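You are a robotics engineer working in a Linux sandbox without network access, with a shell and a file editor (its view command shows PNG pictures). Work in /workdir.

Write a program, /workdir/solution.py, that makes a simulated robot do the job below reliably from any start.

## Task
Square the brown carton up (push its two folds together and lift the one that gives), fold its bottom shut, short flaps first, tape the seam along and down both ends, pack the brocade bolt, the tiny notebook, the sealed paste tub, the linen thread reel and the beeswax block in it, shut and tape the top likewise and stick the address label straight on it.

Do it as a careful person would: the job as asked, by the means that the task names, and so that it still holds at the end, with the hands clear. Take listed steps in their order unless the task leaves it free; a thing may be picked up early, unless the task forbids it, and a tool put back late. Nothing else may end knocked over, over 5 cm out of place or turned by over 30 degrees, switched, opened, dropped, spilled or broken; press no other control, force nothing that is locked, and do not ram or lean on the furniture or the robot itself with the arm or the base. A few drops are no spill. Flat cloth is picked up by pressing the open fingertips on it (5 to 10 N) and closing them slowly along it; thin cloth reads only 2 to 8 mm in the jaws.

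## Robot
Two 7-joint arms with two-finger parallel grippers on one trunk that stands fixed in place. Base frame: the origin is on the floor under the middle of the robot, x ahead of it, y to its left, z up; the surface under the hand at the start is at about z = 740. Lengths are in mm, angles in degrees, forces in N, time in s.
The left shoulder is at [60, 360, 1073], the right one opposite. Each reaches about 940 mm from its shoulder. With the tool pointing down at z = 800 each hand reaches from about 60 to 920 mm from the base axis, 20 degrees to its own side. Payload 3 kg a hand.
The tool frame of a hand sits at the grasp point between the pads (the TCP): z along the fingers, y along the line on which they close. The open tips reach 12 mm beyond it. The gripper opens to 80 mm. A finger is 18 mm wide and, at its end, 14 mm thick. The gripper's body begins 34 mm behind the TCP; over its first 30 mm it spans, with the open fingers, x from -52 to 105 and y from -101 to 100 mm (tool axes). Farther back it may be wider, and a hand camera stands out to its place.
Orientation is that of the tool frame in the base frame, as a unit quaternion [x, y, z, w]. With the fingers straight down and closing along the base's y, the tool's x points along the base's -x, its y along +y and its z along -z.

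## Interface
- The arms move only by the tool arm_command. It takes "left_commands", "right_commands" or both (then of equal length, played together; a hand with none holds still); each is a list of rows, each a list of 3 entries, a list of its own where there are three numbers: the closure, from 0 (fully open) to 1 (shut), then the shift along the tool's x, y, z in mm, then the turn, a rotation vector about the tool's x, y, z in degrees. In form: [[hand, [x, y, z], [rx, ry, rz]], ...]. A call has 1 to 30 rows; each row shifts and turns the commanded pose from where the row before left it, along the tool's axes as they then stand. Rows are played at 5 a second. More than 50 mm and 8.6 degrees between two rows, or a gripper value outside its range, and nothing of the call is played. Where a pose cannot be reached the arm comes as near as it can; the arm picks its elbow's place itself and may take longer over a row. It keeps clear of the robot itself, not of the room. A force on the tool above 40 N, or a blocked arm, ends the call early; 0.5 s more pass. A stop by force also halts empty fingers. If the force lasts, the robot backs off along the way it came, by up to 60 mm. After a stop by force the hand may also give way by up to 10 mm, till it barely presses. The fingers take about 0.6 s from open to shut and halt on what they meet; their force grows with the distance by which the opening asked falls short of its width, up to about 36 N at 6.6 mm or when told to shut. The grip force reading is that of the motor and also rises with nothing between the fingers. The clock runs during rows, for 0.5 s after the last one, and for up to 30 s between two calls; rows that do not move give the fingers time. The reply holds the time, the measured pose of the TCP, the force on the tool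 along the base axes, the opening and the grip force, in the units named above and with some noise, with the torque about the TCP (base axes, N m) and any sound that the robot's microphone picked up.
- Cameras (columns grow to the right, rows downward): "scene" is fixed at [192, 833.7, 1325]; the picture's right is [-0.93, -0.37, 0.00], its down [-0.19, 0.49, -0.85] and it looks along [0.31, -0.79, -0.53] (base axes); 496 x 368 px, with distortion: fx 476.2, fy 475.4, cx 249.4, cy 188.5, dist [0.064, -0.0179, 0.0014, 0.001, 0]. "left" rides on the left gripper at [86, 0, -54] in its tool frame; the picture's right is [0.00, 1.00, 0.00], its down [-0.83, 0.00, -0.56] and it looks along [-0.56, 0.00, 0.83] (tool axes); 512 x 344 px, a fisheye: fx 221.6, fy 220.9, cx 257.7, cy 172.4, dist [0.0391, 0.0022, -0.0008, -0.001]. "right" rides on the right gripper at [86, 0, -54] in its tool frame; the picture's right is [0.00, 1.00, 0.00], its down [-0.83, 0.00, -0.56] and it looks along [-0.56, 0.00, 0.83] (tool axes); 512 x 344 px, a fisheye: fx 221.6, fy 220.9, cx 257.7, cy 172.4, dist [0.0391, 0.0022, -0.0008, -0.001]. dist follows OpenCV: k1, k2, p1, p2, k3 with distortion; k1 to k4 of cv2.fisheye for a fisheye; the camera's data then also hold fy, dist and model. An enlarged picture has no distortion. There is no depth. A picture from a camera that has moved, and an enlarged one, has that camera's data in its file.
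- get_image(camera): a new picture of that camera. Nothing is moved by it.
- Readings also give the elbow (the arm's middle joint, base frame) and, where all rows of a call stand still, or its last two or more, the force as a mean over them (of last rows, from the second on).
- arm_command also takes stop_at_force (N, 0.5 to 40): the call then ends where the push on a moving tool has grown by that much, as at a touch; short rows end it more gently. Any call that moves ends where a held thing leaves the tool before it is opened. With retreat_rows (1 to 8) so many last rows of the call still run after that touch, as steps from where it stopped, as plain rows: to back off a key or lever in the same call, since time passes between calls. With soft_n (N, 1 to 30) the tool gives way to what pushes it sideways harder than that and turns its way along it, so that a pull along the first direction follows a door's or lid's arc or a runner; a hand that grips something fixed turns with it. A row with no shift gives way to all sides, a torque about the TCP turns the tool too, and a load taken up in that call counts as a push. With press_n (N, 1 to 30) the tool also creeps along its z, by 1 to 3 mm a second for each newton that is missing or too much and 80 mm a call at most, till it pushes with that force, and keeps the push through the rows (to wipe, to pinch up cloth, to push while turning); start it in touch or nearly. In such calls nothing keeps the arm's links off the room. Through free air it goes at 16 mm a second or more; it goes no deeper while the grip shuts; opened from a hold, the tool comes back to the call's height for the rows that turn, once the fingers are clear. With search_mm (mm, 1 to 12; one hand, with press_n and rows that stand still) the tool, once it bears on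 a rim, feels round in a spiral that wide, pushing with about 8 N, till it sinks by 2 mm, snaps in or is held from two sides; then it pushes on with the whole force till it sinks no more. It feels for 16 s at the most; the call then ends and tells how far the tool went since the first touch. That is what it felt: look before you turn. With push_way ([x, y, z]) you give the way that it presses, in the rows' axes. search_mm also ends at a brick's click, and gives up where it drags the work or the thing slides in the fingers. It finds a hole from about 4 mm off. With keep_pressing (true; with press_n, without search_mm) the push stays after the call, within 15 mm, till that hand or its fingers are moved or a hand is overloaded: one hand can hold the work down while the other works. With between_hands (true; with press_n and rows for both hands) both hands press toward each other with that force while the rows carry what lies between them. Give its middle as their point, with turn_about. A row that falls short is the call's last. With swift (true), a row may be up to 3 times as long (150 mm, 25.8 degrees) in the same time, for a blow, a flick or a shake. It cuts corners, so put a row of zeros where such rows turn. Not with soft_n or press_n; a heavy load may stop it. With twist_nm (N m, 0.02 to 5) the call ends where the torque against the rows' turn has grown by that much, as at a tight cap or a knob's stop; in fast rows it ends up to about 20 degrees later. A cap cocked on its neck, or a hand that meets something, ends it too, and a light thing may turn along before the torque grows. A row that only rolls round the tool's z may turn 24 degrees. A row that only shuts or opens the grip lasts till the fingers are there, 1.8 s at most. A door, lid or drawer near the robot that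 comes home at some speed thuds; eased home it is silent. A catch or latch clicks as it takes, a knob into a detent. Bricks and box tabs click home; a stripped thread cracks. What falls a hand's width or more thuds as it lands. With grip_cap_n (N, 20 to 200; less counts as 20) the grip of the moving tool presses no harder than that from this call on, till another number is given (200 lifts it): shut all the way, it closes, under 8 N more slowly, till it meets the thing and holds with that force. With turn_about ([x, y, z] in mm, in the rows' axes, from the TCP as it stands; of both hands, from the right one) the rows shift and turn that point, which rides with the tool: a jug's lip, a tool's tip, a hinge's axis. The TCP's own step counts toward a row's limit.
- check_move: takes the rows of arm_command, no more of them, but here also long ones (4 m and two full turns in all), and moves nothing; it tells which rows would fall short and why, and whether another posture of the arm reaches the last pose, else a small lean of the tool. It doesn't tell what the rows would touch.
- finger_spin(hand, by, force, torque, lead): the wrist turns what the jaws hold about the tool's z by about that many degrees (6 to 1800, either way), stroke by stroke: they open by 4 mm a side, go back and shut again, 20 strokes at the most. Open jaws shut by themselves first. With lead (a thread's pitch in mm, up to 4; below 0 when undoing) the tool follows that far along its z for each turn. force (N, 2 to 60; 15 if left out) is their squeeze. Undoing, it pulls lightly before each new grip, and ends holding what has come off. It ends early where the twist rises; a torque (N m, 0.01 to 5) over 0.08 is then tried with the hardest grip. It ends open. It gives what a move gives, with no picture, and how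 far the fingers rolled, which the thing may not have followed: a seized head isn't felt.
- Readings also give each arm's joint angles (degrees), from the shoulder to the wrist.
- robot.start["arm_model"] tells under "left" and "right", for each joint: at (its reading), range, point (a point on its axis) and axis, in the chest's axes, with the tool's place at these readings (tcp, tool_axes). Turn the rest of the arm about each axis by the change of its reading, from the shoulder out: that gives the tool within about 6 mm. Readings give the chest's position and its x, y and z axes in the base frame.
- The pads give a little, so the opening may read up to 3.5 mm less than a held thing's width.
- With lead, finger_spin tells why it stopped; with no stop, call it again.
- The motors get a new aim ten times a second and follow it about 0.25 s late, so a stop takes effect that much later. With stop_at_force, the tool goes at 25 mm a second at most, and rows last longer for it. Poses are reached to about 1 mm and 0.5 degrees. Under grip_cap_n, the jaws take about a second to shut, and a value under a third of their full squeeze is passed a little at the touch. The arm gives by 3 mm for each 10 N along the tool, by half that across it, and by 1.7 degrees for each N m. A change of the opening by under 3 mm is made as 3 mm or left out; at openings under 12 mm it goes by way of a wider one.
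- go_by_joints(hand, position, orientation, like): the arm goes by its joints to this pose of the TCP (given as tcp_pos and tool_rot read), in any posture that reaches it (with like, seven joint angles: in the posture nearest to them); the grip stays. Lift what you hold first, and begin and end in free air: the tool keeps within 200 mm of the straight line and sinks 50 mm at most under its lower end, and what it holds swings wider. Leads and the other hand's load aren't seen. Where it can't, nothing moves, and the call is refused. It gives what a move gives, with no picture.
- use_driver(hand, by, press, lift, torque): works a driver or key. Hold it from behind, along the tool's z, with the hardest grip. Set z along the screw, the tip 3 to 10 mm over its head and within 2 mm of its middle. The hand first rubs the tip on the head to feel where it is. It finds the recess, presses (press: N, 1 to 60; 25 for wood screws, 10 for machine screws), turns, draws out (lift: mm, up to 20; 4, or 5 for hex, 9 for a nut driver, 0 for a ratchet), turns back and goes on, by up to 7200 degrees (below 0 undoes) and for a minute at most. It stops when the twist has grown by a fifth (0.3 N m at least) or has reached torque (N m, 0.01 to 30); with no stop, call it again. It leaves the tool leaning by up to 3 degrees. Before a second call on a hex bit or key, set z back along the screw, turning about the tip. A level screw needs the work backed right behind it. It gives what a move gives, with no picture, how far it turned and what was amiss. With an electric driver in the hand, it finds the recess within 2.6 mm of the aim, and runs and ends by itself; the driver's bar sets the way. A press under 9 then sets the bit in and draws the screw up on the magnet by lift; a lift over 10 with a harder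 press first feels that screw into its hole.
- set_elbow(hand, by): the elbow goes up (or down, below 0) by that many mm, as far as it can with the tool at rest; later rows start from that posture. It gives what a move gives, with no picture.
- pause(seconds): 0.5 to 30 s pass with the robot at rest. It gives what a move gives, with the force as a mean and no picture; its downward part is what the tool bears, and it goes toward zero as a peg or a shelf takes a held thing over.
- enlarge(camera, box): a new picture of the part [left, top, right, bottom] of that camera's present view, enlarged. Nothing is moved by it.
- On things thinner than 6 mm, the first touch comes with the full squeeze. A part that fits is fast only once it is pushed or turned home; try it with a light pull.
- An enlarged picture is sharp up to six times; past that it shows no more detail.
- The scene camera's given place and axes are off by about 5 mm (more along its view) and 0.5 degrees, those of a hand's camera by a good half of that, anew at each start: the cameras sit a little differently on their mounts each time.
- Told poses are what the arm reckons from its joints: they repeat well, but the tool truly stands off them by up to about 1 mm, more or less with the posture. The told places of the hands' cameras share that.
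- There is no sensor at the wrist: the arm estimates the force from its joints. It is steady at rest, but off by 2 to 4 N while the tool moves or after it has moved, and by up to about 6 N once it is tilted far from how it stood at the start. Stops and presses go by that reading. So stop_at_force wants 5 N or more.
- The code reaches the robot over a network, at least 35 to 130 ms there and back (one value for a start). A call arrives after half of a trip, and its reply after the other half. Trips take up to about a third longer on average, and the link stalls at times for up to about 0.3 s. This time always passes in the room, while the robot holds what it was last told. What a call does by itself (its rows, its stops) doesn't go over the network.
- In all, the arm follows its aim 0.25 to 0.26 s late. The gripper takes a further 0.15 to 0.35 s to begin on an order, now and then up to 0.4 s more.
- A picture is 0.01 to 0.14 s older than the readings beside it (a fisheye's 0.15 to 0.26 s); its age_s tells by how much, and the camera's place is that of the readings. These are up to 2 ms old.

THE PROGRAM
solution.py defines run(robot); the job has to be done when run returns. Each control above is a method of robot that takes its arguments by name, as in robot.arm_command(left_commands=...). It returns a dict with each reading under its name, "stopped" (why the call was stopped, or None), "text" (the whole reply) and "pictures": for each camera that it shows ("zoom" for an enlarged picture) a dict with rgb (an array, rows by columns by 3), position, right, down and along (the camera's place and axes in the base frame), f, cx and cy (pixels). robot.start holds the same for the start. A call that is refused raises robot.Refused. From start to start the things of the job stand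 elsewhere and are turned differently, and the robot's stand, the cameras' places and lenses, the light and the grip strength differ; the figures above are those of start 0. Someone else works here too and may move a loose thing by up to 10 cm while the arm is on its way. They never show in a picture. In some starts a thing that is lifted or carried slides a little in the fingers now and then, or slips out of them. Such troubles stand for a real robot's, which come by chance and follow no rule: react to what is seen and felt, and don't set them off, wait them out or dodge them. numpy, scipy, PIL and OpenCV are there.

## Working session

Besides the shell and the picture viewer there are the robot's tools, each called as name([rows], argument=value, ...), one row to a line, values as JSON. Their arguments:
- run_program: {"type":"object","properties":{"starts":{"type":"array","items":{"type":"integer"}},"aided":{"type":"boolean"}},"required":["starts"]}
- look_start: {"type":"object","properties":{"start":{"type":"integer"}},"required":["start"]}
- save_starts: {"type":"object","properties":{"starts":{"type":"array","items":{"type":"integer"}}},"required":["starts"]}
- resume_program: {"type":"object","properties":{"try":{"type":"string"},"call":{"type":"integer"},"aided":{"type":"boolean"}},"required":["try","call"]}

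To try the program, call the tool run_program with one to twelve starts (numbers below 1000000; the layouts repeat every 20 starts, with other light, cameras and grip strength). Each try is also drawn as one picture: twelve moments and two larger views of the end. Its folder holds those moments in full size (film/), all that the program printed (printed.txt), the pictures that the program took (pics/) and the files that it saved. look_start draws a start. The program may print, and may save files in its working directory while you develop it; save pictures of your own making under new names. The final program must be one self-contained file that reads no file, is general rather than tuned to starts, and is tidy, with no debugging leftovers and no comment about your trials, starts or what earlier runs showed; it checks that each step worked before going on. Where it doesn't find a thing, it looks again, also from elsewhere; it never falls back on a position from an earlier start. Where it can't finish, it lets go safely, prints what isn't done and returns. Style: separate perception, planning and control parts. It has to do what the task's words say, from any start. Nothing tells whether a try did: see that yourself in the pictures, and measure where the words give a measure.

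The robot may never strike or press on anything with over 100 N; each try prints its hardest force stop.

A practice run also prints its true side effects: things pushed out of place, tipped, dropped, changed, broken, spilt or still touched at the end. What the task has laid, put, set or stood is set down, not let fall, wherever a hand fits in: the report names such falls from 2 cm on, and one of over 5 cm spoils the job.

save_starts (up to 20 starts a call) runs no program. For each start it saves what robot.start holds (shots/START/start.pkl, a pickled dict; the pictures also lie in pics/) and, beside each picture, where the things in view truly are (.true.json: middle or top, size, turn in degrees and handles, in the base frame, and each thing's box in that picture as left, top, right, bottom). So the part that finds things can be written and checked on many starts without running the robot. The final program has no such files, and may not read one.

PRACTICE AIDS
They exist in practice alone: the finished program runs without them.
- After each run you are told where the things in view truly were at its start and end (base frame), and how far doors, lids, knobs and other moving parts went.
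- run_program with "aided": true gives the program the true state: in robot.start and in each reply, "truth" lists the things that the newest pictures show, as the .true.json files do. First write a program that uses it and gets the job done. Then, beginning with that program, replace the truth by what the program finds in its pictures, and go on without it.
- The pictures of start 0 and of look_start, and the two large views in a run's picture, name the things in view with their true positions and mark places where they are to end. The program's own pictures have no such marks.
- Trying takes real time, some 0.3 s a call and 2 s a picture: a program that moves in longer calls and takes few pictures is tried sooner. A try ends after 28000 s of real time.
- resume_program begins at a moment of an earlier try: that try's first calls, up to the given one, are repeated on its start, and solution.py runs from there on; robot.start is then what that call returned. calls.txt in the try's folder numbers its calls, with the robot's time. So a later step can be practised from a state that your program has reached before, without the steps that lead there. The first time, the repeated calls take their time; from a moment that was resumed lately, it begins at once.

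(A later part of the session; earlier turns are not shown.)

```bash
cd /workdir; wc src/*; cat src/h_job.py
```

```text
  140   470  3729 src/a_geometry.py
  352  2207 18152 src/b_fitting.py
  243  1503 10799 src/c_things.py
  137   771  6528 src/d_carton.py
  272  1860 12466 src/e_poses.py
  139  1010  7213 src/f_site.py
  189  1043  9324 src/g_arms.py
  531  2937 28925 src/h_job.py
 2003 11801 97136 total
# =============================================================================
# Control: the steps of the job
# =============================================================================

TRIES = 3
CARRY_Z = 1010.0


class Job:
    """Each step begins with a look, acts, and raises Trouble unless it sees or feels that it worked."""

    def __init__(self, robot):
        self.arms = Arms(robot)
        self.eyes = Eyes(self.arms)
        self.room = self.site = self.label = None
        self.goods = {}                     # where each good was last seen
        self.guesses, self.seen = [], None  # what the carton may be like now, and what it was seen to be
        self.gun = None                     # where the gun belongs
        self.gun_grip = None                # the right hand in the gun's frame, once it has been taken from there

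    def steps(self):
        return [("find the things", self.survey),
                ("square the carton up", self.square),
                ("stand it bottom up", self.stand_up),
                ("turn it lengthwise", self.turn_onto_site),
                ("fold its bottom shut", self.fold),
                ("tape its bottom", self.tape),
                ("tip it onto its end", partial(self.turn_over, TIP_OVER, BOTTOM_UP, ON_END)),
                ("set it upright", partial(self.turn_over, SET_UPRIGHT, ON_END, UPRIGHT)),
                ("spread its top flaps", self.spread),
                *[(f"pack the {stow.good.name}", partial(self.pack, stow)) for stow in STOWAGES],
                ("fold its top shut", self.fold),
                ("tape its top", self.tape),
                ("stick the label on", self.stick_label)]

    def attempt(self, name, step):
        """Try a step a few times. Gives the last try's trouble, or None once it has worked."""
        for _ in range(TRIES):
            try:
                return step()
            except Trouble as trouble:
                print(f"Trouble while trying to {name}: {trouble}")
                last = trouble
                self.withdraw()
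        return last

    def withdraw(self):
        """Let go, and bring both hands back the way their fingers point, and up. The gun is put away first."""
        arms = self.arms
        for hand in ("right", "left"):
            try:
                if hand == "right" and self.gun_grip is not None and arms.opening(hand) > 15:
                    arms.move(speed=15, exact=False, right=arms.aim[hand] @ pose((35, 0, 0)))
                    self.return_gun()
                if arms.opening(hand) > arms.asked[hand] + 1:
                    arms.jaws(hand, min(OPEN, arms.opening(hand) + 10), 3)
                back = arms.aim[hand] @ pose((0, 0, -35))
                up = within_reach(hand, raised(back, max(0, SAFE_Z - back[2, 3])))
                arms.move(speed=25, rest=1, exact=False, **{hand: [back, up]})
            except Trouble as trouble:
                print(f"Trouble while withdrawing the {hand} hand: {trouble}")

    # Keeping track of the carton.

    def expect(self, *guesses):
        """Say what the carton may be like once the hands have been at it, the intended state first."""
        self.guesses, self.seen = list(guesses), None

    def sight_carton(self, views):
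        """The carton as these views show it, or None."""
        carton, found = follow_carton(views, self.guesses, self.eyes.hands())
        self.seen = carton if found.support > 0.47 and found.count > 40 else None
        if self.seen:
            self.guesses = [carton]
        return self.seen

    def watch(self, *where):
        """Both hands' views of the carton, from opposite sides."""
        self.arms.go_look(**{hand: watching(side, self.guesses[0].middle, *where) for hand, side in HANDS.items()})
        views = self.eyes.look(*HANDS)
        self.sight_carton(views)
        self.arms.untwist()
        return views

    def carton(self):
        """The carton as it is now, looked at from several sides if need be."""
        for bearing in (55, 90, 125):
            if not self.seen:
                self.watch(bearing)
        require(self.seen, "the carton is not to be seen in a known state")
        return self.seen

    # The steps.

    def survey(self):
        arms, eyes = self.arms, self.eyes
        shots = []
        for x in (400, 520, 300):
            arms.go_look(opening=OPEN, **{hand: survey_pose(side, x) for hand, side in HANDS.items()})
            shots += [eyes.shoot(hand) for hand in HANDS]
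            views = eyes.views(shots)
            flat, board, gun = find_flat_carton(views), find_goods_board(views), find_gun(views)
            if not any(thing is None for thing in (flat, board, gun)):
                break
        else:
            raise Trouble("the carton, the goods' board or the tape gun is not to be seen")
        middle = Carton(LYING, flat.values).middle
        aside = {"left": viewing_goods(board), "right": viewing_gun(gun)}
        near = {}
        for hand, other in (("left", "right"), ("right", "left")):
            for view in trimming_poses(HANDS[hand], middle):
                arms.go_look(height=980, **{hand: view, other: aside[other]})
                shots.append(eyes.shoot(hand))
            near[other] = eyes.shoot(other)
        eyes.trims = {}
        eyes.trims, flat = trim_cameras(eyes.views(shots), [hand for hand, _ in shots], flat.values)
        require(flat.support > 0.6, "the views of the flat carton do not agree")
        views = eyes.views(shots + list(near.values()))
        goods_view, gun_view = eyes.views([near["left"], near["right"]])
        self.room = Room(find_table(views), find_goods_board(views), find_gun([gun_view]))
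        require(not any(thing is None for thing in vars(self.room).values()), "the table's layout is not clear")
        self.gun, self.label = self.room.gun, self.room.gun @ LABEL_ON_GUN
        self.goods = find_goods([goods_view], self.room.goods_board)
        self.site = choose_site(self.room, self.goods)
        self.seen = Carton(LYING, vec(*flat.values, 0, 0, 0, 0))
        self.guesses = [self.seen]

    def hover(self, hands):
        """Bring the shut hands to hands(site) over the flat carton, looking till it stays put. Gives its frame."""
        for _ in range(TRIES):
            flat = self.carton().site
            self.arms.travel(height=950, opening=0, **hands(flat))
            carton = self.sight_carton(self.eyes.look(*HANDS)) or self.carton()
            if gap(flat, carton.site)[0] < 15:
                return carton.site
        raise Trouble("the carton does not stay put")

    def slide_clear(self):
        """Slide the flat carton, if need be, to where the hands have room beside its folds."""
        if choose_flat(self.room, self.carton().site) is None:
            return
        start = self.hover(lambda flat: both(on_flat_carton, (flat, 130)))
        end = choose_flat(self.room, start)
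        if end is not None:
            self.expect(self.seen.moved(end), self.seen)
            self.arms.move(**both(on_flat_carton, (start, 8)))
            self.arms.move(speed=8, rest=1, **both(on_flat_carton, (start, -3.5)))
            self.arms.move(speed=12, turn=3, rest=1, **both(on_flat_carton, (end, -3.5)))
            self.arms.move(rest=1, **both(on_flat_carton, (end, 130)))
            self.sight_carton(self.eyes.look(*HANDS))

    def square(self):
        arms = self.arms
        if self.carton().shear < 10:
            for _ in range(TRIES):
                self.slide_clear()
                flat = self.hover(lambda at: {"left": on_low_fold(at, -15, 130),
                                              "right": on_lifting_fold(at, 2, -15, 130)})
                if choose_flat(self.room, flat) is None:
                    break
            carton, angle = self.seen, 13
            self.expect(carton.bent([SHEAR], angle, 2, 60))
            self.part_walls(flat, carton.shear)
        else:
            carton, flat, angle = self.seen, self.seen.site, self.seen.shear
            arms.travel(opening={"left": 0, "right": OPEN}, left=raised(off_rising_wall(flat, angle), 150),
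                        right=over_lifting_fold(flat, angle, -8, 150))
        self.expect(carton.bent([SHEAR], 83, 2, 110))
        self.raise_wall(flat, angle)
        require(self.carton().shear > 65, "the carton fell flat again")

    def part_walls(self, flat, angle):
        """Push the two folds together and lift the one that gives, till the walls stay apart."""
        arms = self.arms
        arms.move(left=[on_low_fold(flat, -8, 4), on_low_fold(flat, -3)], rest=1,
                  right=[on_lifting_fold(flat, angle, -8, 5), on_lifting_fold(flat, angle, -3)])
        steps = ((2, 2.5), (5.5, 2.5), (5.5, 11), (11, 11), (16, 7), (20, 5), (26, 4), (32, 4), (38, 4))
        arms.move(speed=8, left=[on_low_fold(flat, push) for _, push in steps],
                  right=[on_lifting_fold(flat, max(angle, step), push) for step, push in steps])
        arms.move(left=on_low_fold(flat, 0),
                  right=[on_lifting_fold(flat, *step) for step in ((28, 2), (18, 0), (12, -8))])

    def raise_wall(self, flat, angle):
        """Carry the lifted fold up and well past square, and hold it there: the card springs back."""
        arms = self.arms

        def holding(at):
            return over_lifting_fold(flat, at, 2, np.interp(at, (40, 60), (3, -1)))

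        arms.move(opening={"right": OPEN}, left=off_rising_wall(flat, angle),
                  right=[over_lifting_fold(flat, angle, -8, height) for height in (70, 3)])
        angles = [angle, *np.arange(5 * (angle // 5) + 10, 101, 5)]
        arms.move(left=[off_rising_wall(flat, at) for at in angles], right=[holding(at) for at in angles])
        away = pose(flat[:3, 0] * -25 + (0, 0, 25)) @ arms.aim["left"]
        arms.move(left=[away, put(flat, (-330, 0, 250), down(180))])
        arms.move(right=[holding(at) for at in range(105, 131, 5)], rest=30)
        arms.move(speed=25, right=[holding(at) for at in range(125, 89, -5)]
                  + [pose(flat[:3, 0] * out + (0, 0, up)) @ holding(90) for out, up in ((30, 8), (60, 60))])

    def roll(self, roll, start, end):
        """Squeeze the carton between the hands, lift it, roll it a quarter turn and set it down."""
        arms = self.arms

        def hands(*steps):
            return both(roll.hand, *[(roll.carton(start, end, share, lift), push, rise)
                                     for share, lift, push, rise in steps])

        arms.travel(opening=30, rest=0, **both(roll.beside, (start,)))
        arms.move(rest=1, **hands((0, 0, -50, 100), (0, 0, -28, 0)))
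        arms.move(speed=10, rest=2, **hands((0, 0, 4, 0)))
        lift = roll.lift
        arms.move(speed=30, turn=7, **hands((0, lift / 2, 4, 0), (0.3, lift, 4, 0), (0.7, 0.9 * lift, 4, 0), (1, 20, 4, 0)))
        arms.move(speed=20, rest=1, **hands((1, 0, 4, 0)))
        away = hands((1, 0, -15, 0), (1, 0, -50, 20), (1, 0, -70, 130))
        arms.move(**{hand: away[hand] + [roll.beside(side, end)] for hand, side in HANDS.items()})

    def stand_up(self):
        carton = self.carton()
        if carton.stance == LYING:
            stand = choose_stand(self.room, self.site)
            self.expect(carton.moved(stand, BOTTOM_UP).bent([SHEAR], carton.shear, 60, 100),
                        carton.bent([SHEAR], carton.shear, 40, 110))
            grip_height = STAND_UP.heights[0] + STAND_UP.grip[1]
            self.roll(STAND_UP, carton.site @ pose((grip_height * cosd(carton.shear) / sind(carton.shear), 0, 0)), stand)
        require(self.carton().stance == BOTTOM_UP, "the carton does not stand")

    def off_site(self, carton):
        distance, angle = gap(carton.site, self.site)
        return distance > 18 or angle > 6

    def turn_onto_site(self):
        """Take the carton by a standing flap, and turn it so that its seam runs away from the robot."""
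        arms = self.arms
        carton = self.carton()
        if self.off_site(carton):
            start = carton.site
            arms.travel(opening={"right": 40}, right=[on_standing_flap(start, 60), on_standing_flap(start, 0)])
            self.expect(carton.moved(self.site).bent([SHEAR], carton.shear, 60, 100), carton)
            require(arms.jaws("right", 0) > 0.8, "the fingers missed the flap")
            arms.move(turn=7, rest=1, right=[on_standing_flap(blend(start, self.site, share), 12)
                                             for share in np.linspace(0, 1, 7)] + [on_standing_flap(self.site, 0)])
            arms.jaws("right", 30)
            arms.move(right=on_standing_flap(self.site, 60))
        require(not self.off_site(self.carton()), "the carton is not on its site")

    def fold(self):
        if self.carton().flaps(LONG_FLAPS).max() < 15:
            self.fold_short_flaps()
        self.crease_long_flaps()

    def fold_short_flaps(self):
        """Bend both short flaps in, far past level, so that they stay down."""
        arms = self.arms
        carton = self.carton()
        hands = partial(both, lambda side, x, height: at_short_flap(side, carton.site, carton.stance, x, height))
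        wide = 142 - 60 * sind(min(0, carton.flaps(SHORT_FLAPS).min()))
        self.expect(carton.bent(SHORT_FLAPS, 90, -10, 110).bent([SHEAR], 90, 80, 100))
        arms.travel(opening=0, rest=0, **hands((wide, 105), (wide, 52)))
        arms.move(opening=OPEN, rest=4, **hands((142, 52)))
        arms.move(speed=12, **hands((135, 48), (119, 35), (119, -36), (137, -36)))
        arms.call("pause", seconds=5)
        arms.move(**hands((119, -20), (119, 110)))
        require(self.carton().flaps(SHORT_FLAPS).min() > 65, "a short flap stands up again")

    def crease_long_flaps(self):
        """Bend both long flaps in at once, raising them first if they are spread. They spring half way back."""
        arms = self.arms
        carton = self.carton()
        hands = partial(both, lambda side, *step: creasing(side, carton.site, carton.stance, *step))
        edges = partial(both, lambda side, *step: at_long_flap_edge(side, carton.site, carton.stance, *step))
        outward = min(90, -carton.flaps(LONG_FLAPS).min())
        self.expect(carton.bent(LONG_FLAPS, 50 if outward < 20 else 25, -95, 90))
        if outward < 20:
            arms.travel(opening=OPEN, rest=0, **hands((-max(0, outward), -18)))
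        else:
            arms.travel(opening=OPEN, rest=0, **edges((outward, -20)))
            arms.move(speed=12, **edges((outward, -1), *[(angle, 0) for angle in np.linspace(outward, 0, 10)[1:]]))
        arms.move(speed=10, **hands(*[(angle, 0) for angle in range(15, 91, 15)], (90, 6)))
        arms.call("pause", seconds=4)
        arms.move(speed=25, **hands((70, 0), (45, -8), (20, -25), (0, -50)))
        require(self.carton().flaps(LONG_FLAPS).min() > 8, "a long flap did not take its fold")

    def hold_shut(self, carton):
        """Press both long flaps down with the left hand; if they stand steeply, the right folds one first."""
        arms, site, middle = self.arms, carton.site, carton.stance
        shut = astride(site, middle, 90)
        if carton.flaps(LONG_FLAPS).min() > (38 if middle == BOTTOM_UP else 62):
            arms.go_look(right=viewing_gun(self.gun))
            arms.travel(opening=OPEN, rest=0, left=raised(shut, 70))
            arms.move(speed=14, left=raised(shut, 16))
            arms.jaws("left", ASTRIDE_OPENING, 2)
            arms.move(speed=7, rest=2, left=raised(shut, -8))
        else:
            arc = [(angle, 0) for angle in range(15, 91, 15)]
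            arms.travel(opening={"left": ASTRIDE_OPENING, "right": 0}, rest=0,
                        left=raised(astride(site, middle, 0, -110), 90), right=on_right_flap(site, middle, 0, -25))
            arms.move(speed=11, right=[on_right_flap(site, middle, *step) for step in (*arc, (90, 4))])
            arms.move(left=astride(site, middle, 0, -25))
            arms.move(speed=11, left=[astride(site, middle, *step) for step in arc[:-1]])
            arms.move(speed=7, rest=2, left=[shut, raised(shut, -8)])
            arms.move(right=[on_right_flap(site, middle, 90, -40), pose((0, -90, 130)) @ arms.aim["right"]])
        require(8 < arms.force("left")[2] < 36, "the flaps do not lie as they should under the left hand")

    def reach_for_gun(self):
        """Bring the right hand over the gun's handle, looking till it stays put. Gives the gun's frame."""
        arms, gun = self.arms, self.gun
        for _ in range(TRIES):
            arms.go_look(opening=44, right=viewing_gun(gun))
            found = find_gun(self.eyes.look("right"))
            if found is None:
                arms.go_look(right=survey_pose(-1))
                found = find_gun(self.eyes.look("right"))
                require(found is not None, "the tape gun is not to be seen")
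            moved, gun = gap(found, gun)[0], found
            if moved < 40:
                arms.travel(height=900, right=raised(gun @ SHALLOW_GRIP, 33))
                found = follow_handle(self.eyes.look("right"), gun)
                if found is not None and abs(apply(inverse(gun) @ found, HANDLE_GRIP)[1] - HANDLE_GRIP[1]) < 5:
                    return gun
        raise Trouble("the tape gun does not stay put")

    def grip_gun(self, hand):
        require(self.arms.move(right=hand, options={"stop_at_force": 12}), "the fingers met something beside the gun")
        require(20 < self.arms.jaws("right", 0) < 24, "the fingers missed the gun's handle")

    def shift_gun(self, start, end):
        """Move the gun a little way over its board, by the top of its handle."""
        if gap(start, end)[0] > 3:
            self.grip_gun(start @ SHALLOW_GRIP)
            self.arms.move(speed=12, rest=1, right=[raised(gun @ SHALLOW_GRIP, height)
                                                    for gun, height in ((start, 3), (end, 3), (end, 0))])
            self.arms.jaws("right", 44, 2)

    def take_gun(self):
        gun = self.reach_for_gun()
        if self.gun_grip is None:
            self.gun = gun
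        clear = off_feeder(gun, self.room.gun)
        self.shift_gun(gun, clear)
        self.grip_gun(clear @ GUN_GRIP)
        self.gun_grip = GUN_GRIP
        self.arms.move(speed=30, turn=6, right=raising_gun(clear, GUN_GRIP))

    def check_gun(self):
        """See how the gun sits in the fingers, and allow for it if it has slid."""
        hand = self.arms.pose("right")
        gun = follow_handle(self.eyes.look("right"), hand @ inverse(self.gun_grip))
        require(gun is not None and 20 < self.arms.opening("right") < 25, "the gun is not in the fingers as it should be")
        x, _, z = (inverse(gun) @ hand)[:3, 3]
        grip = pose((x, HANDLE_GRIP[1], z), ry(to_rotvec((inverse(gun) @ hand)[:3, :3] @ down(180).T)[1]) @ down(180))
        if max(gap(grip, self.gun_grip)) > 2.5:
            self.gun_grip = grip
        require(max(gap(grip, GUN_GRIP)) < 16, "the gun has slid far in the fingers")

    def return_gun(self):
        arms, rest = self.arms, off_feeder(self.gun, self.room.gun)
        here, (lowest, *way) = arms.aim["right"], raising_gun(rest, self.gun_grip)
        arms.move(right=[raised(here, max(0, 1100 - here[2, 3])), way[-1], raised(way[-2], 20)])
        arms.move(speed=25, turn=6, right=[raised(hand, 2) for hand in way[-2::-1] + [lowest]])
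        arms.move(right=raised(rest @ self.gun_grip, 0.5), options={"stop_at_force": 15})
        self.gun_grip = None
        arms.jaws("right", 44, 2)
        self.shift_gun(rest, self.gun)
        arms.move(right=raised(arms.aim["right"], 120))

    def lay_tape(self, carton):
        """One strip: up the far end, along the seam and down the near end, where the blade cuts it.

        On the end walls the gun gives way in the jaws, the more the weaker they grip. So the hand is
        wrung against it, farther and farther, which keeps the roller pressed on.
        """
        arms, site, middle = self.arms, carton.site, carton.stance
        wring = np.interp(arms.reading["right_grasp_force"], (23, 33), (14, 5))

        def gun(*steps):
            return [taping(site, middle, *step) @ self.gun_grip for step in steps]

        def on_end(end, pitch, *steps):
            return [taping(site, middle, end * AT_WALL, height, pitch, carton.shear - 90) @ self.gun_grip
                    @ turned(rz(end * angle)) for height, angle in steps]

        def check(where):
            require(20 < arms.opening("right") < 32, f"the gun has shifted in the fingers {where}")

        beside, behind = gun((130, 100, 20, 0, -200), (155, 25, FAR_PITCH))
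        arms.move(rest=1, right=[within_reach("right", blend(arms.aim["right"], beside, 0.45)), beside, behind])
        arms.settle("right")
        self.check_gun()
        arms.move(rest=1, right=gun((155, 25, FAR_PITCH), (134, -TAIL - 12, FAR_PITCH)))
        arms.settle("right")
        arms.move(speed=8, turn=2, right=on_end(1, FAR_PITCH, (-TAIL - 6, 2), (-TAIL, 4), (-6, wring)))
        arms.move(speed=8, turn=5, rest=1, right=on_end(1, FAR_PITCH, (3, 2)) + gun((116, 20, FAR_PITCH), (106, 20, 0)))
        free = arms.force("right")[2]
        for height in (9, 6, 3, 0):
            arms.move(speed=7, rest=1, right=gun((105, height, 0)))
            if arms.force("right")[2] > free + 7:
                break
        arms.move(speed=8, rest=1, right=gun((80, height, 0)))
        check("at the far end")
        arms.move(left=[raised(arms.aim["left"], 68), pose(site[:3, 1] * 60) @ beside_seam(site, middle, 70),
                        beside_seam(site, middle, 10)])
        arms.move(speed=8, rest=1, left=beside_seam(site, middle, -9))
        arms.move(speed=15, rest=1, right=gun((50, height + 1, -12), (-110, height + 1, -12)))
        check("along the seam")
        arms.move(speed=10, turn=7, rest=1, right=gun((-116, height + 10, -20), (-122, height + 10, NEAR_PITCH),
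                                                      (-130, 8, NEAR_PITCH), (-130, -2, NEAR_PITCH)))
        arms.move(speed=8, turn=2, right=on_end(-1, NEAR_PITCH, (-4, 5), (-TAIL - 2, wring + 2)))
        check("at the near end")
        arms.heard()
        for pitch in CUT_PITCHES:
            arms.move(speed=6, rest=1, right=on_end(-1, pitch, (-TAIL - 2, wring)))
            if "snap" in arms.heard():
                break
        arms.move(speed=8, right=gun((-140, -TAIL - 2, pitch)))
        arms.move(right=gun((-145, 50, -20), (0, 100, 0, 0, -250)))

    def tape(self):
        carton = self.carton()
        self.expect(carton.bent(LONG_FLAPS, SHUT, 0, 90))
        self.hold_shut(carton)
        self.take_gun()
        self.lay_tape(carton)
        self.arms.move(left=pose((0, 30, 100)) @ self.arms.aim["left"])
        self.return_gun()
        self.expect(carton.bent(LONG_FLAPS, SHUT))
        views = self.watch(25, carton.stance + LID + 200)
        seam, tails = tape_cover(views, self.seen) if self.seen else (0, 0)
        if seam < 0.7:
            self.expect(carton.bent(LONG_FLAPS, SHUT, 0, 90))
            raise Trouble("the tape does not hold the flaps down")
        if seam < 1 or tails < 1:
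            raise Blemish("the tape has a gap or a short end")

    def turn_over(self, roll, before, after):
        carton = self.carton()
        if carton.stance == before:
            rolled = carton.moved(self.site, after)
            if after == UPRIGHT:
                rolled = rolled.bent([SHEAR], 180 - carton.shear).bent(LONG_FLAPS + SHORT_FLAPS, 0, -30, 30)
            self.expect(rolled, carton)
            self.roll(roll, crosswise(carton.site), crosswise(self.site))
        require(self.carton().stance == after, "the carton did not roll over")

    def spread(self):
        """Bend the long top flaps out and down, so that they stay out of the hand's way."""
        arms = self.arms
        carton = self.carton()
        hands = partial(both, lambda side, *step: spreading(side, carton.site, *step))
        inward = max(0, carton.flaps(LONG_FLAPS).max()) + 12
        self.expect(carton.bent(LONG_FLAPS, -90, -120, 20))
        arms.travel(opening=0, rest=0, **hands((-inward, 56, 70), (-inward,)))
        arms.move(speed=13, **hands(*[(angle,) for angle in range(0, 151, 10)]))
        arms.call("pause", seconds=4)
        arms.move(speed=25, **hands((120,), (90,), (90, 56, 120)))
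        require(self.carton().flaps(LONG_FLAPS).max() < -70, "a long flap stands up again")

    def reach_for(self, stow, site):
        """Bring the left hand close over a good, looking till it stays put. Gives the grip and its width."""
        arms, good, board = self.arms, stow.good, self.room.goods_board
        for _ in range(TRIES + 1):
            frame = self.goods.pop(good.name, None)
            if frame is None:
                arms.go_look(height=CARRY_Z, left=viewing_goods(board))
                frame = find_good(self.eyes.look("left"), good, board[:2, 3], (280, 280), self.goods.values())
                if frame is None:
                    continue
            grip, width, _ = choose_grip(stow, frame, site)
            arms.travel(height=CARRY_Z, opening=min(OPEN, width + 26), left=raised(grip, 35))
            found = find_good(self.eyes.look("left"), good, frame[:2, 3], (120, 120), self.goods.values())
            if found is not None and norm(found[:2, 3] - frame[:2, 3]) < 12:
                return min(stow.grips(found), key=lambda option: gap(option[0], grip)[1])
        raise Trouble(f"the {good.name} is not to be seen")

    def pack(self, stow):
        arms, site = self.arms, self.carton().site
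        grip, width = self.reach_for(stow, site)
        require(arms.move(left=[raised(grip, 25), grip], options={"stop_at_force": 10}),
                "the fingers met something on their way down")
        require(abs(arms.jaws("left", 0, grip_cap_n=20) - width + 1) < 5, "the fingers missed it")
        arms.travel(height=CARRY_Z, left=raised(site @ stow.release, 150))
        self.expect(*self.guesses)
        release = (self.sight_carton(self.eyes.look("right")) or self.carton()).site @ stow.release
        arms.travel(height=release[2, 3] + 150, rest=0, left=raised(release, 25))
        arms.move(left=release, options={"stop_at_force": 10})
        require(arms.opening("left") > width - 8, "it slipped out of the fingers")
        arms.jaws("left", width + 7, 3)
        arms.move(rest=1, left=raised(release, CARRY_Z - release[2, 3]))
        self.eyes.look("left")

    def stick_label(self):
        arms = self.arms
        carton = self.carton()
        arms.go_look(opening={"left": 0, "right": 30}, right=viewing_gun(self.label @ inverse(LABEL_ON_GUN)))
        label = find_label(self.eyes.look("right"), self.label)
        require(label is not None, "the label is not to be seen")
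        self.label = label
        arms.travel(height=960, rest=0, right=[on_label(label, 27, 50, 50), on_label(label, 27, 0, 30)])
        arms.move(speed=10, rest=1, right=on_label(label, 27))
        arms.jaws("right", 0)
        arms.move(speed=6, right=[on_label(label @ pose((0, y, 0)), slope, height)
                                  for slope, y, height in ((27, 0, 4), (24, 0, 10), (24, 2, 20), (22, 5, 32), (18, 5, 50), (10, 0, 90))])
        place = carton.site @ LABEL_ON_LID
        self.expect(carton)
        arms.move(rest=3, opening={"left": 0}, left=pressing_label(place, 30, 190, 150),
                  right=[on_label(label, 5, 170), on_label(place, 5, 90, 0, 15), on_label(place, 5, 45, 0, 15)])
        arms.move(speed=6, turn=4, rest=2, right=[on_label(place, 5, 22, 0, 15), on_label(place, 5, 18)])
        arms.move(left=[pressing_label(place, 25, 17, height) for height in (60, 20)])
        arms.move(speed=6, rest=2, left=pressing_label(place, 25, 17, -3))
        arms.move(opening=14, rest=3, right=on_label(place, 5, 22))
        arms.move(speed=6, right=on_label(place @ pose((0, -40, 0)), 5, 22))
        arms.move(right=on_label(place @ pose((0, -150, 0)), 5, 80))
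        for x, y in ((-30, 17), (-30, -22), (30, -22)):
            here = arms.aim["left"]
            arms.move(speed=25, left=[raised(here, 20), pressing_label(place, x, y, 17)])
            arms.move(speed=8, rest=1, left=pressing_label(place, x, y, -3))
        place = self.carton().site @ LABEL_ON_LID
        label = find_label(self.eyes.look(*HANDS), place)
        require(label is not None, "the label is not on the carton")


def run(robot):
    job = Job(robot)
    steps, undone = job.steps(), []
    for i, (name, step) in enumerate(steps):
        trouble = job.attempt(name, step)
        if isinstance(trouble, Blemish):
            undone.append(f"{name} in full")
        elif trouble:
            undone += [name for name, _ in steps[i:]]
            break
    print("Not done: " + ", ".join(undone) + "." if undone else "The carton is packed, taped and labelled.")
```

```bash
cd /workdir; cat src/e_poses.py
```

```text
# =============================================================================
# Planning: the hand poses of each step
#
# A "site" is a frame on the table under the carton's middle, with x along the
# seam (away from the robot). `side` is +1 for the left hand, -1 for the right.
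# =============================================================================

HANDS = {"left": 1, "right": -1}
TIP = (0, 0, 12)                        # the fingers' end in the tool frame
FRONT_TIP = (9, 0, 12)                  # its edge on the camera's side
CAMERA = vec(86, 0, -54)
CAMERA_TILT = 34.1
SHOULDER, ARM_LENGTH = vec(60, 360, 1073), 700
WRIST = (88, 207)                       # off the tool's axis, and behind the TCP


def down(bearing):
    """Fingers straight down, the camera standing out toward this bearing."""
    return rz(bearing) @ np.diag([1.0, -1.0, -1.0])


def overreach(hand, hand_pose):
    """By how much the wrist would be farther from the shoulder than the arm comfortably reaches."""
    x, y, z = apply(inverse(hand_pose), SHOULDER * (1, HANDS[hand], 1))
    return math.hypot(math.hypot(x, y) - WRIST[0], z + WRIST[1]) - ARM_LENGTH


def within_reach(hand, hand_pose):
    """The pose, drawn in toward the shoulder as far as need be."""
    inward = unit((SHOULDER * (1, HANDS[hand], 1) - hand_pose[:3, 3]) * (1, 1, 0))
    trials = (pose(inward * distance) @ hand_pose for distance in range(0, 400, 5))
    return next((trial for trial in trials if overreach(hand, trial) <= 0), hand_pose)


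def both(hand_pose, *steps):
    """Ways for the two hands from hand_pose(side, *step)."""
    return {hand: [hand_pose(side, *step) for step in steps] for hand, side in HANDS.items()}


def looking(target, distance, direction, bearing, above=12):
    """The pose whose camera sees the target along `direction`, `above` degrees over the picture's middle."""
    rotation = axes(direction, x=(cosd(bearing), sind(bearing), 0)) @ ry(CAMERA_TILT - above)
    return pose(target - unit(direction) * distance - rotation @ CAMERA, rotation)


def survey_pose(side, x=400):
    return pose((x, side * 215, 1190), ry(6) @ down(180))


def trimming_poses(side, target):
    """Views from three sides, which tell a camera's own offsets from the carton's place."""
    return [looking(target, 310, (forward, -side * inward, -1), side * bearing)
            for forward, inward, bearing in ((0.45, 0.2, 169), (0.15, 0.2, 90), (-0.1, 0.1, 17))]


def viewing_goods(board):
    return looking(board[:3, 3], 340, (0.3, 0, -1), 180, 12)


def watching(side, target, bearing=55, height=430):
    """A view of the carton for the left hand from this bearing, for the right from the opposite one."""
    bearing += 0 if side > 0 else 180
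    eye = vec(target[0] + 275 * cosd(bearing), target[1] + 275 * sind(bearing), TABLE_Z + height)
    return looking(target, norm(target - eye), target - eye, bearing)


# Squaring up. `flat` lies under the front wall's middle, with x toward the fold that lifts.

def lifting_fold(angle):
    return vec(HALF_LENGTH + 2 * HALF_WIDTH * cosd(angle) + BOARD * sind(angle), 0,
               BOARD + 2 * HALF_WIDTH * sind(angle) - BOARD * cosd(angle))


def on_flat_carton(side, flat, height):
    """The shut fingers on top of the flat carton, to slide it."""
    x, top = (-30, 9.5) if side > 0 else (160, 12.5)
    return put(flat, (x, 0, top + height), down(90 + 90 * side), TIP)


def on_low_fold(flat, push, height=1.5):
    """The shut left fingers against the fold that stays down, backing the carton."""
    return put(flat, (-HALF_LENGTH + push, 0, height + 3), down(180), (-9, 0, 9))


def off_rising_wall(flat, angle):
    """The same, but giving way to the end wall once that has risen as far as the hand."""
    corner = vec(43, 0, 54.5)
    shift = ry(-max(0, angle - 49)) @ corner - corner
    return on_low_fold(flat, shift[0], 1.5 + shift[2])


def on_lifting_fold(flat, angle, push, height=2.5):
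    """The shut right fingers against the fold that lifts, pushing toward the other one."""
    fold = lifting_fold(angle)
    point = fold - push * unit(fold + vec(HALF_LENGTH, 0, 0)) + vec(0, 0, height)
    return put(flat, point, ry(-3) @ down(0), (-9, 0, 9))


def over_lifting_fold(flat, angle, push, height):
    """The open right hand with one finger behind the lifted fold and the other on the upper wall."""
    point = (lifting_fold(angle)[0] - push, 0, 2 * BOARD + 2 * HALF_WIDTH * sind(angle) + height)
    return put(flat, point, ry(12) @ down(-90), (0, -40, -5))


# Rolling the carton a quarter turn between the two hands. The frames have x toward the robot's right.

@dataclass(frozen=True)
class Roll:
    half: float         # from the carton's middle to the walls that are squeezed
    heights: tuple      # of its middle, before and after
    lift: float
    grip: tuple         # y and z of the fingers from its middle, before the roll
    twist: float        # of the hands about the squeeze, before the roll

    def carton(self, start, end, share, lift=0.0):
        height = self.heights[0] + (self.heights[1] - self.heights[0]) * share + lift
        return blend(start, end, share) @ pose((0, 0, height), rx(-90 * share))

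    def hand(self, side, carton, push, rise=0.0):
        rotation = rx(self.twist) @ ry(-75 * side) @ down(0 if side > 0 else 180)
        return raised(put(carton, (-side * (self.half - push), *self.grip), rotation, FRONT_TIP), rise)

    def beside(self, side, frame):
        """A hand half way between pointing down and squeezing, well clear of the carton."""
        hand = put(frame, (-side * (self.half + 120), 0, 310), ry(-45 * side) @ down(-90))
        return within_reach("left" if side > 0 else "right", hand)


STAND_UP = Roll(OUTER_LENGTH, (OUTER_WIDTH, BOTTOM_UP - 1), 75, (-20, 47), 35)
TIP_OVER = Roll(OUTER_WIDTH, (BOTTOM_UP + 0.5, ON_END), 65, (-45, 20), 40)
SET_UPRIGHT = Roll(OUTER_WIDTH, (ON_END, UPRIGHT + 2), 60, (-28, 45), 80)


def crosswise(site):
    return site @ turned(rz(-90))


def on_standing_flap(site, height):
    """The right hand on the long flap at -y of the carton that stands bottom up."""
    return put(site, (0, -HALF_WIDTH - BOARD / 2, BOTTOM_UP + RIM + 58 + height), down(0))


# Folding. Heights count from the walls' upper edge, or from the shut flaps' face.

def at_short_flap(side, site, middle, x, height):
    """The open left hand at the far end, the right at the near end; the inner finger does the work."""
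    return put(site, (side * x, side * 12, middle + RIM + height), down(90 * side), TIP)


def at_long_flap_edge(side, site, middle, angle, push):
    """The fingers' backs against the free edge of a long flap that stands `angle` outward."""
    point = (0, side * (HALF_WIDTH + 76 * sind(angle) - push), middle + RIM + 1.5 + 76 * cosd(angle))
    return put(site, point, rx(-20 * side) @ down(90 * side), (-9, 0, 0))


def on_long_flap(side, site, middle, x, angle, push, rotation, tips):
    """The hand with the nearest of its `tips` on the outer face of a long flap that stands `angle` inward."""
    flap = pose((x, side * (HALF_WIDTH + BOARD / 2), middle + LID - BOARD / 2), rx(side * angle))
    rotation, centre = flap[:3, :3].T @ rotation, np.mean(tips, 0)
    proud = max(-side * (rotation @ (tip - centre))[1] for tip in tips)
    return put(site @ flap, (0, side * (BOARD / 2 + proud - push), 53), rotation, centre)


def creasing(side, site, middle, angle, push=0):
    rotation = rx(-side * np.interp(angle, (0, 60), (20, 40))) @ down(90 * side)
    return on_long_flap(side, site, middle, 0, angle, push, rotation, [vec(x, 0, 12) for x in (-9, 9)])


def spreading(side, site, angle, radius=56, rise=0):
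    """The shut fingers on the inner face of a top flap that stands `angle` outward."""
    point = (0, side * (HALF_WIDTH + radius * sind(angle)), UPRIGHT + LONG_HINGE - 0.5 + radius * cosd(angle) + rise)
    lean = np.interp(angle, (60, 160), (12, 26))
    return put(site, point, rx(-lean * side) @ down(90 * side), (np.interp(angle, (90, 110), (9, -9)), 0, 12))


ASTRIDE_OPENING = 47


def astride(site, middle, angle, push=0):
    """The left hand across the seam at the near end, its left finger on the left flap."""
    return on_long_flap(1, site, middle, -75, angle, push, down(180), [vec(0, ASTRIDE_OPENING / 2, 12)])


def on_right_flap(site, middle, angle, push=0):
    """The shut right fingers at the far end, leaning away from the left hand."""
    tips = [vec(x, y, 12) for x in (-9, 9) for y in (-13.5, 13.5)]
    return on_long_flap(-1, site, middle, 86, angle, push, ry(15) @ rx(38) @ down(0), tips)


def beside_seam(site, middle, height):
    """The left hand on the left flap, leaning out of the gun's way."""
    return put(site, (0, 58, middle + LID + height), rx(-40) @ down(90), FRONT_TIP)


# Taping.

GUN_GRIP = pose(HANDLE_GRIP, down(180))         # the right hand in the gun's frame
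SHALLOW_GRIP = raised(GUN_GRIP, 12)
ROLLER, GUN_NOSE = vec(141, -50.5, 0), vec(148, -50, -29)
AT_WALL = OUTER_LENGTH + 10                     # the roller's middle, pressing lightly on an end wall
FAR_PITCH, NEAR_PITCH, CUT_PITCHES = 25, -62, (-50, -45, -41, -37)
TAIL = 56                                       # how far the tape is to reach down each end


def taping(site, middle, x, height, pitch, yaw=0, y=0):
    """The gun's frame, its roller's middle at x and `height`, its handle leaning `pitch` toward +x."""
    rotation = np.column_stack([(-sind(pitch), 0, -cosd(pitch)), (cosd(pitch), 0, -sind(pitch)), (0, -1, 0)])
    return put(site, (x, y, middle + LID + height), rz(yaw) @ rotation, ROLLER)


def off_feeder(gun, board):
    """Where the gun is to lie for the hand to get down around its handle without meeting the label feeder."""
    shortfall = -90 - apply(inverse(board) @ gun @ GUN_GRIP, (0, -101, 0))[1]
    return pose(board[:3, 1] * max(0, shortfall)) @ gun


def raising_gun(gun, grip):
    """The right hand tips the gun up on its nose before lifting it: held level, it would swing in the jaws."""
    tipped = [gun @ pose(GUN_NOSE - (2.5 * angle, 0, 0), ry(angle)) @ pose(-GUN_NOSE) for angle in (5, 15, 28, 40)]
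    hands = [within_reach("right", frame @ grip) for frame in tipped]
    return hands + [within_reach("right", raised(hands[-1], 130))]


def viewing_gun(gun):
    return looking(apply(gun, (-25, -45, 10)), 300, (0.25, 0, -1), yaw_of(gun) + 180, 14)


# The label: taken by the corner that stands off its feeder, and laid on the right flap.

LABEL_ON_GUN = pose((-10, -153.7, LABEL_Z - GUN_Z))
LABEL_PINCH = vec(-41, -32.5, 0)
LABEL_ON_LID = pose((0, -HALF_WIDTH / 2, UPRIGHT + LID))


def on_label(label, slope, height=0, back=0, roll=0):
    """The right hand at the label's corner, pointing along its y and `slope` downward."""
    rotation = ry(-roll) @ axes((0, cosd(slope), -sind(slope)), y=(0, 0, 1))
    return put(label, LABEL_PINCH + (0, 0, height), rotation, (0, 0, 6 + back))


def pressing_label(label, x, y, height):
    return put(label, (x, y, height), rx(-12) @ down(90), FRONT_TIP)


# Packing. The hand fits into the carton only lengthwise; crosswise it stays above the rim.

@dataclass(frozen=True)
class Stowage:
    good: Good
    release: np.ndarray     # the left hand in the site's frame
    depth: float            # of the fingertips below the good's top
    turns: tuple            # the turns of the grip about the good that will do
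    offset: float = 0.0     # of the grip from the good's middle
    tilt: float = 0.0

    def grips(self, frame):
        """Each pose of the hand on the good at `frame`, with the good's width between the fingers."""
        grip = pose((self.offset, 0, self.good.size[2] / 2 + TIP[2] - self.depth), ry(self.tilt) @ down(180))
        return [(frame @ turned(rz(turn)) @ grip, self.good.size[0 if turn % 180 == 90 else 1])
                for turn in self.turns]


FLOOR = 6.5
OVER_RIM = UPRIGHT + LONG_HINGE - 0.5 - 34      # TCP height at which the hand's body meets the rim
ALL_ROUND = tuple(range(0, 360, 30))
STOWAGES = (Stowage(BOLT, pose((48, -17, OVER_RIM + 3), down(180)), 11, (0, 180), offset=56, tilt=17),
            Stowage(NOTEBOOK, pose((8, -16, OVER_RIM + 2), down(180)), 9, (0, 180)),
            Stowage(TUB, pose((0, 44, FLOOR + 37), rx(15) @ down(90)), 14, ALL_ROUND, tilt=15),
            Stowage(WAX, pose((8, -16, OVER_RIM + 4), down(180)), 12, (0, 90, 180, 270)),
            Stowage(REEL, pose((0, 44, FLOOR + 75), down(90)), 14, ALL_ROUND))
```

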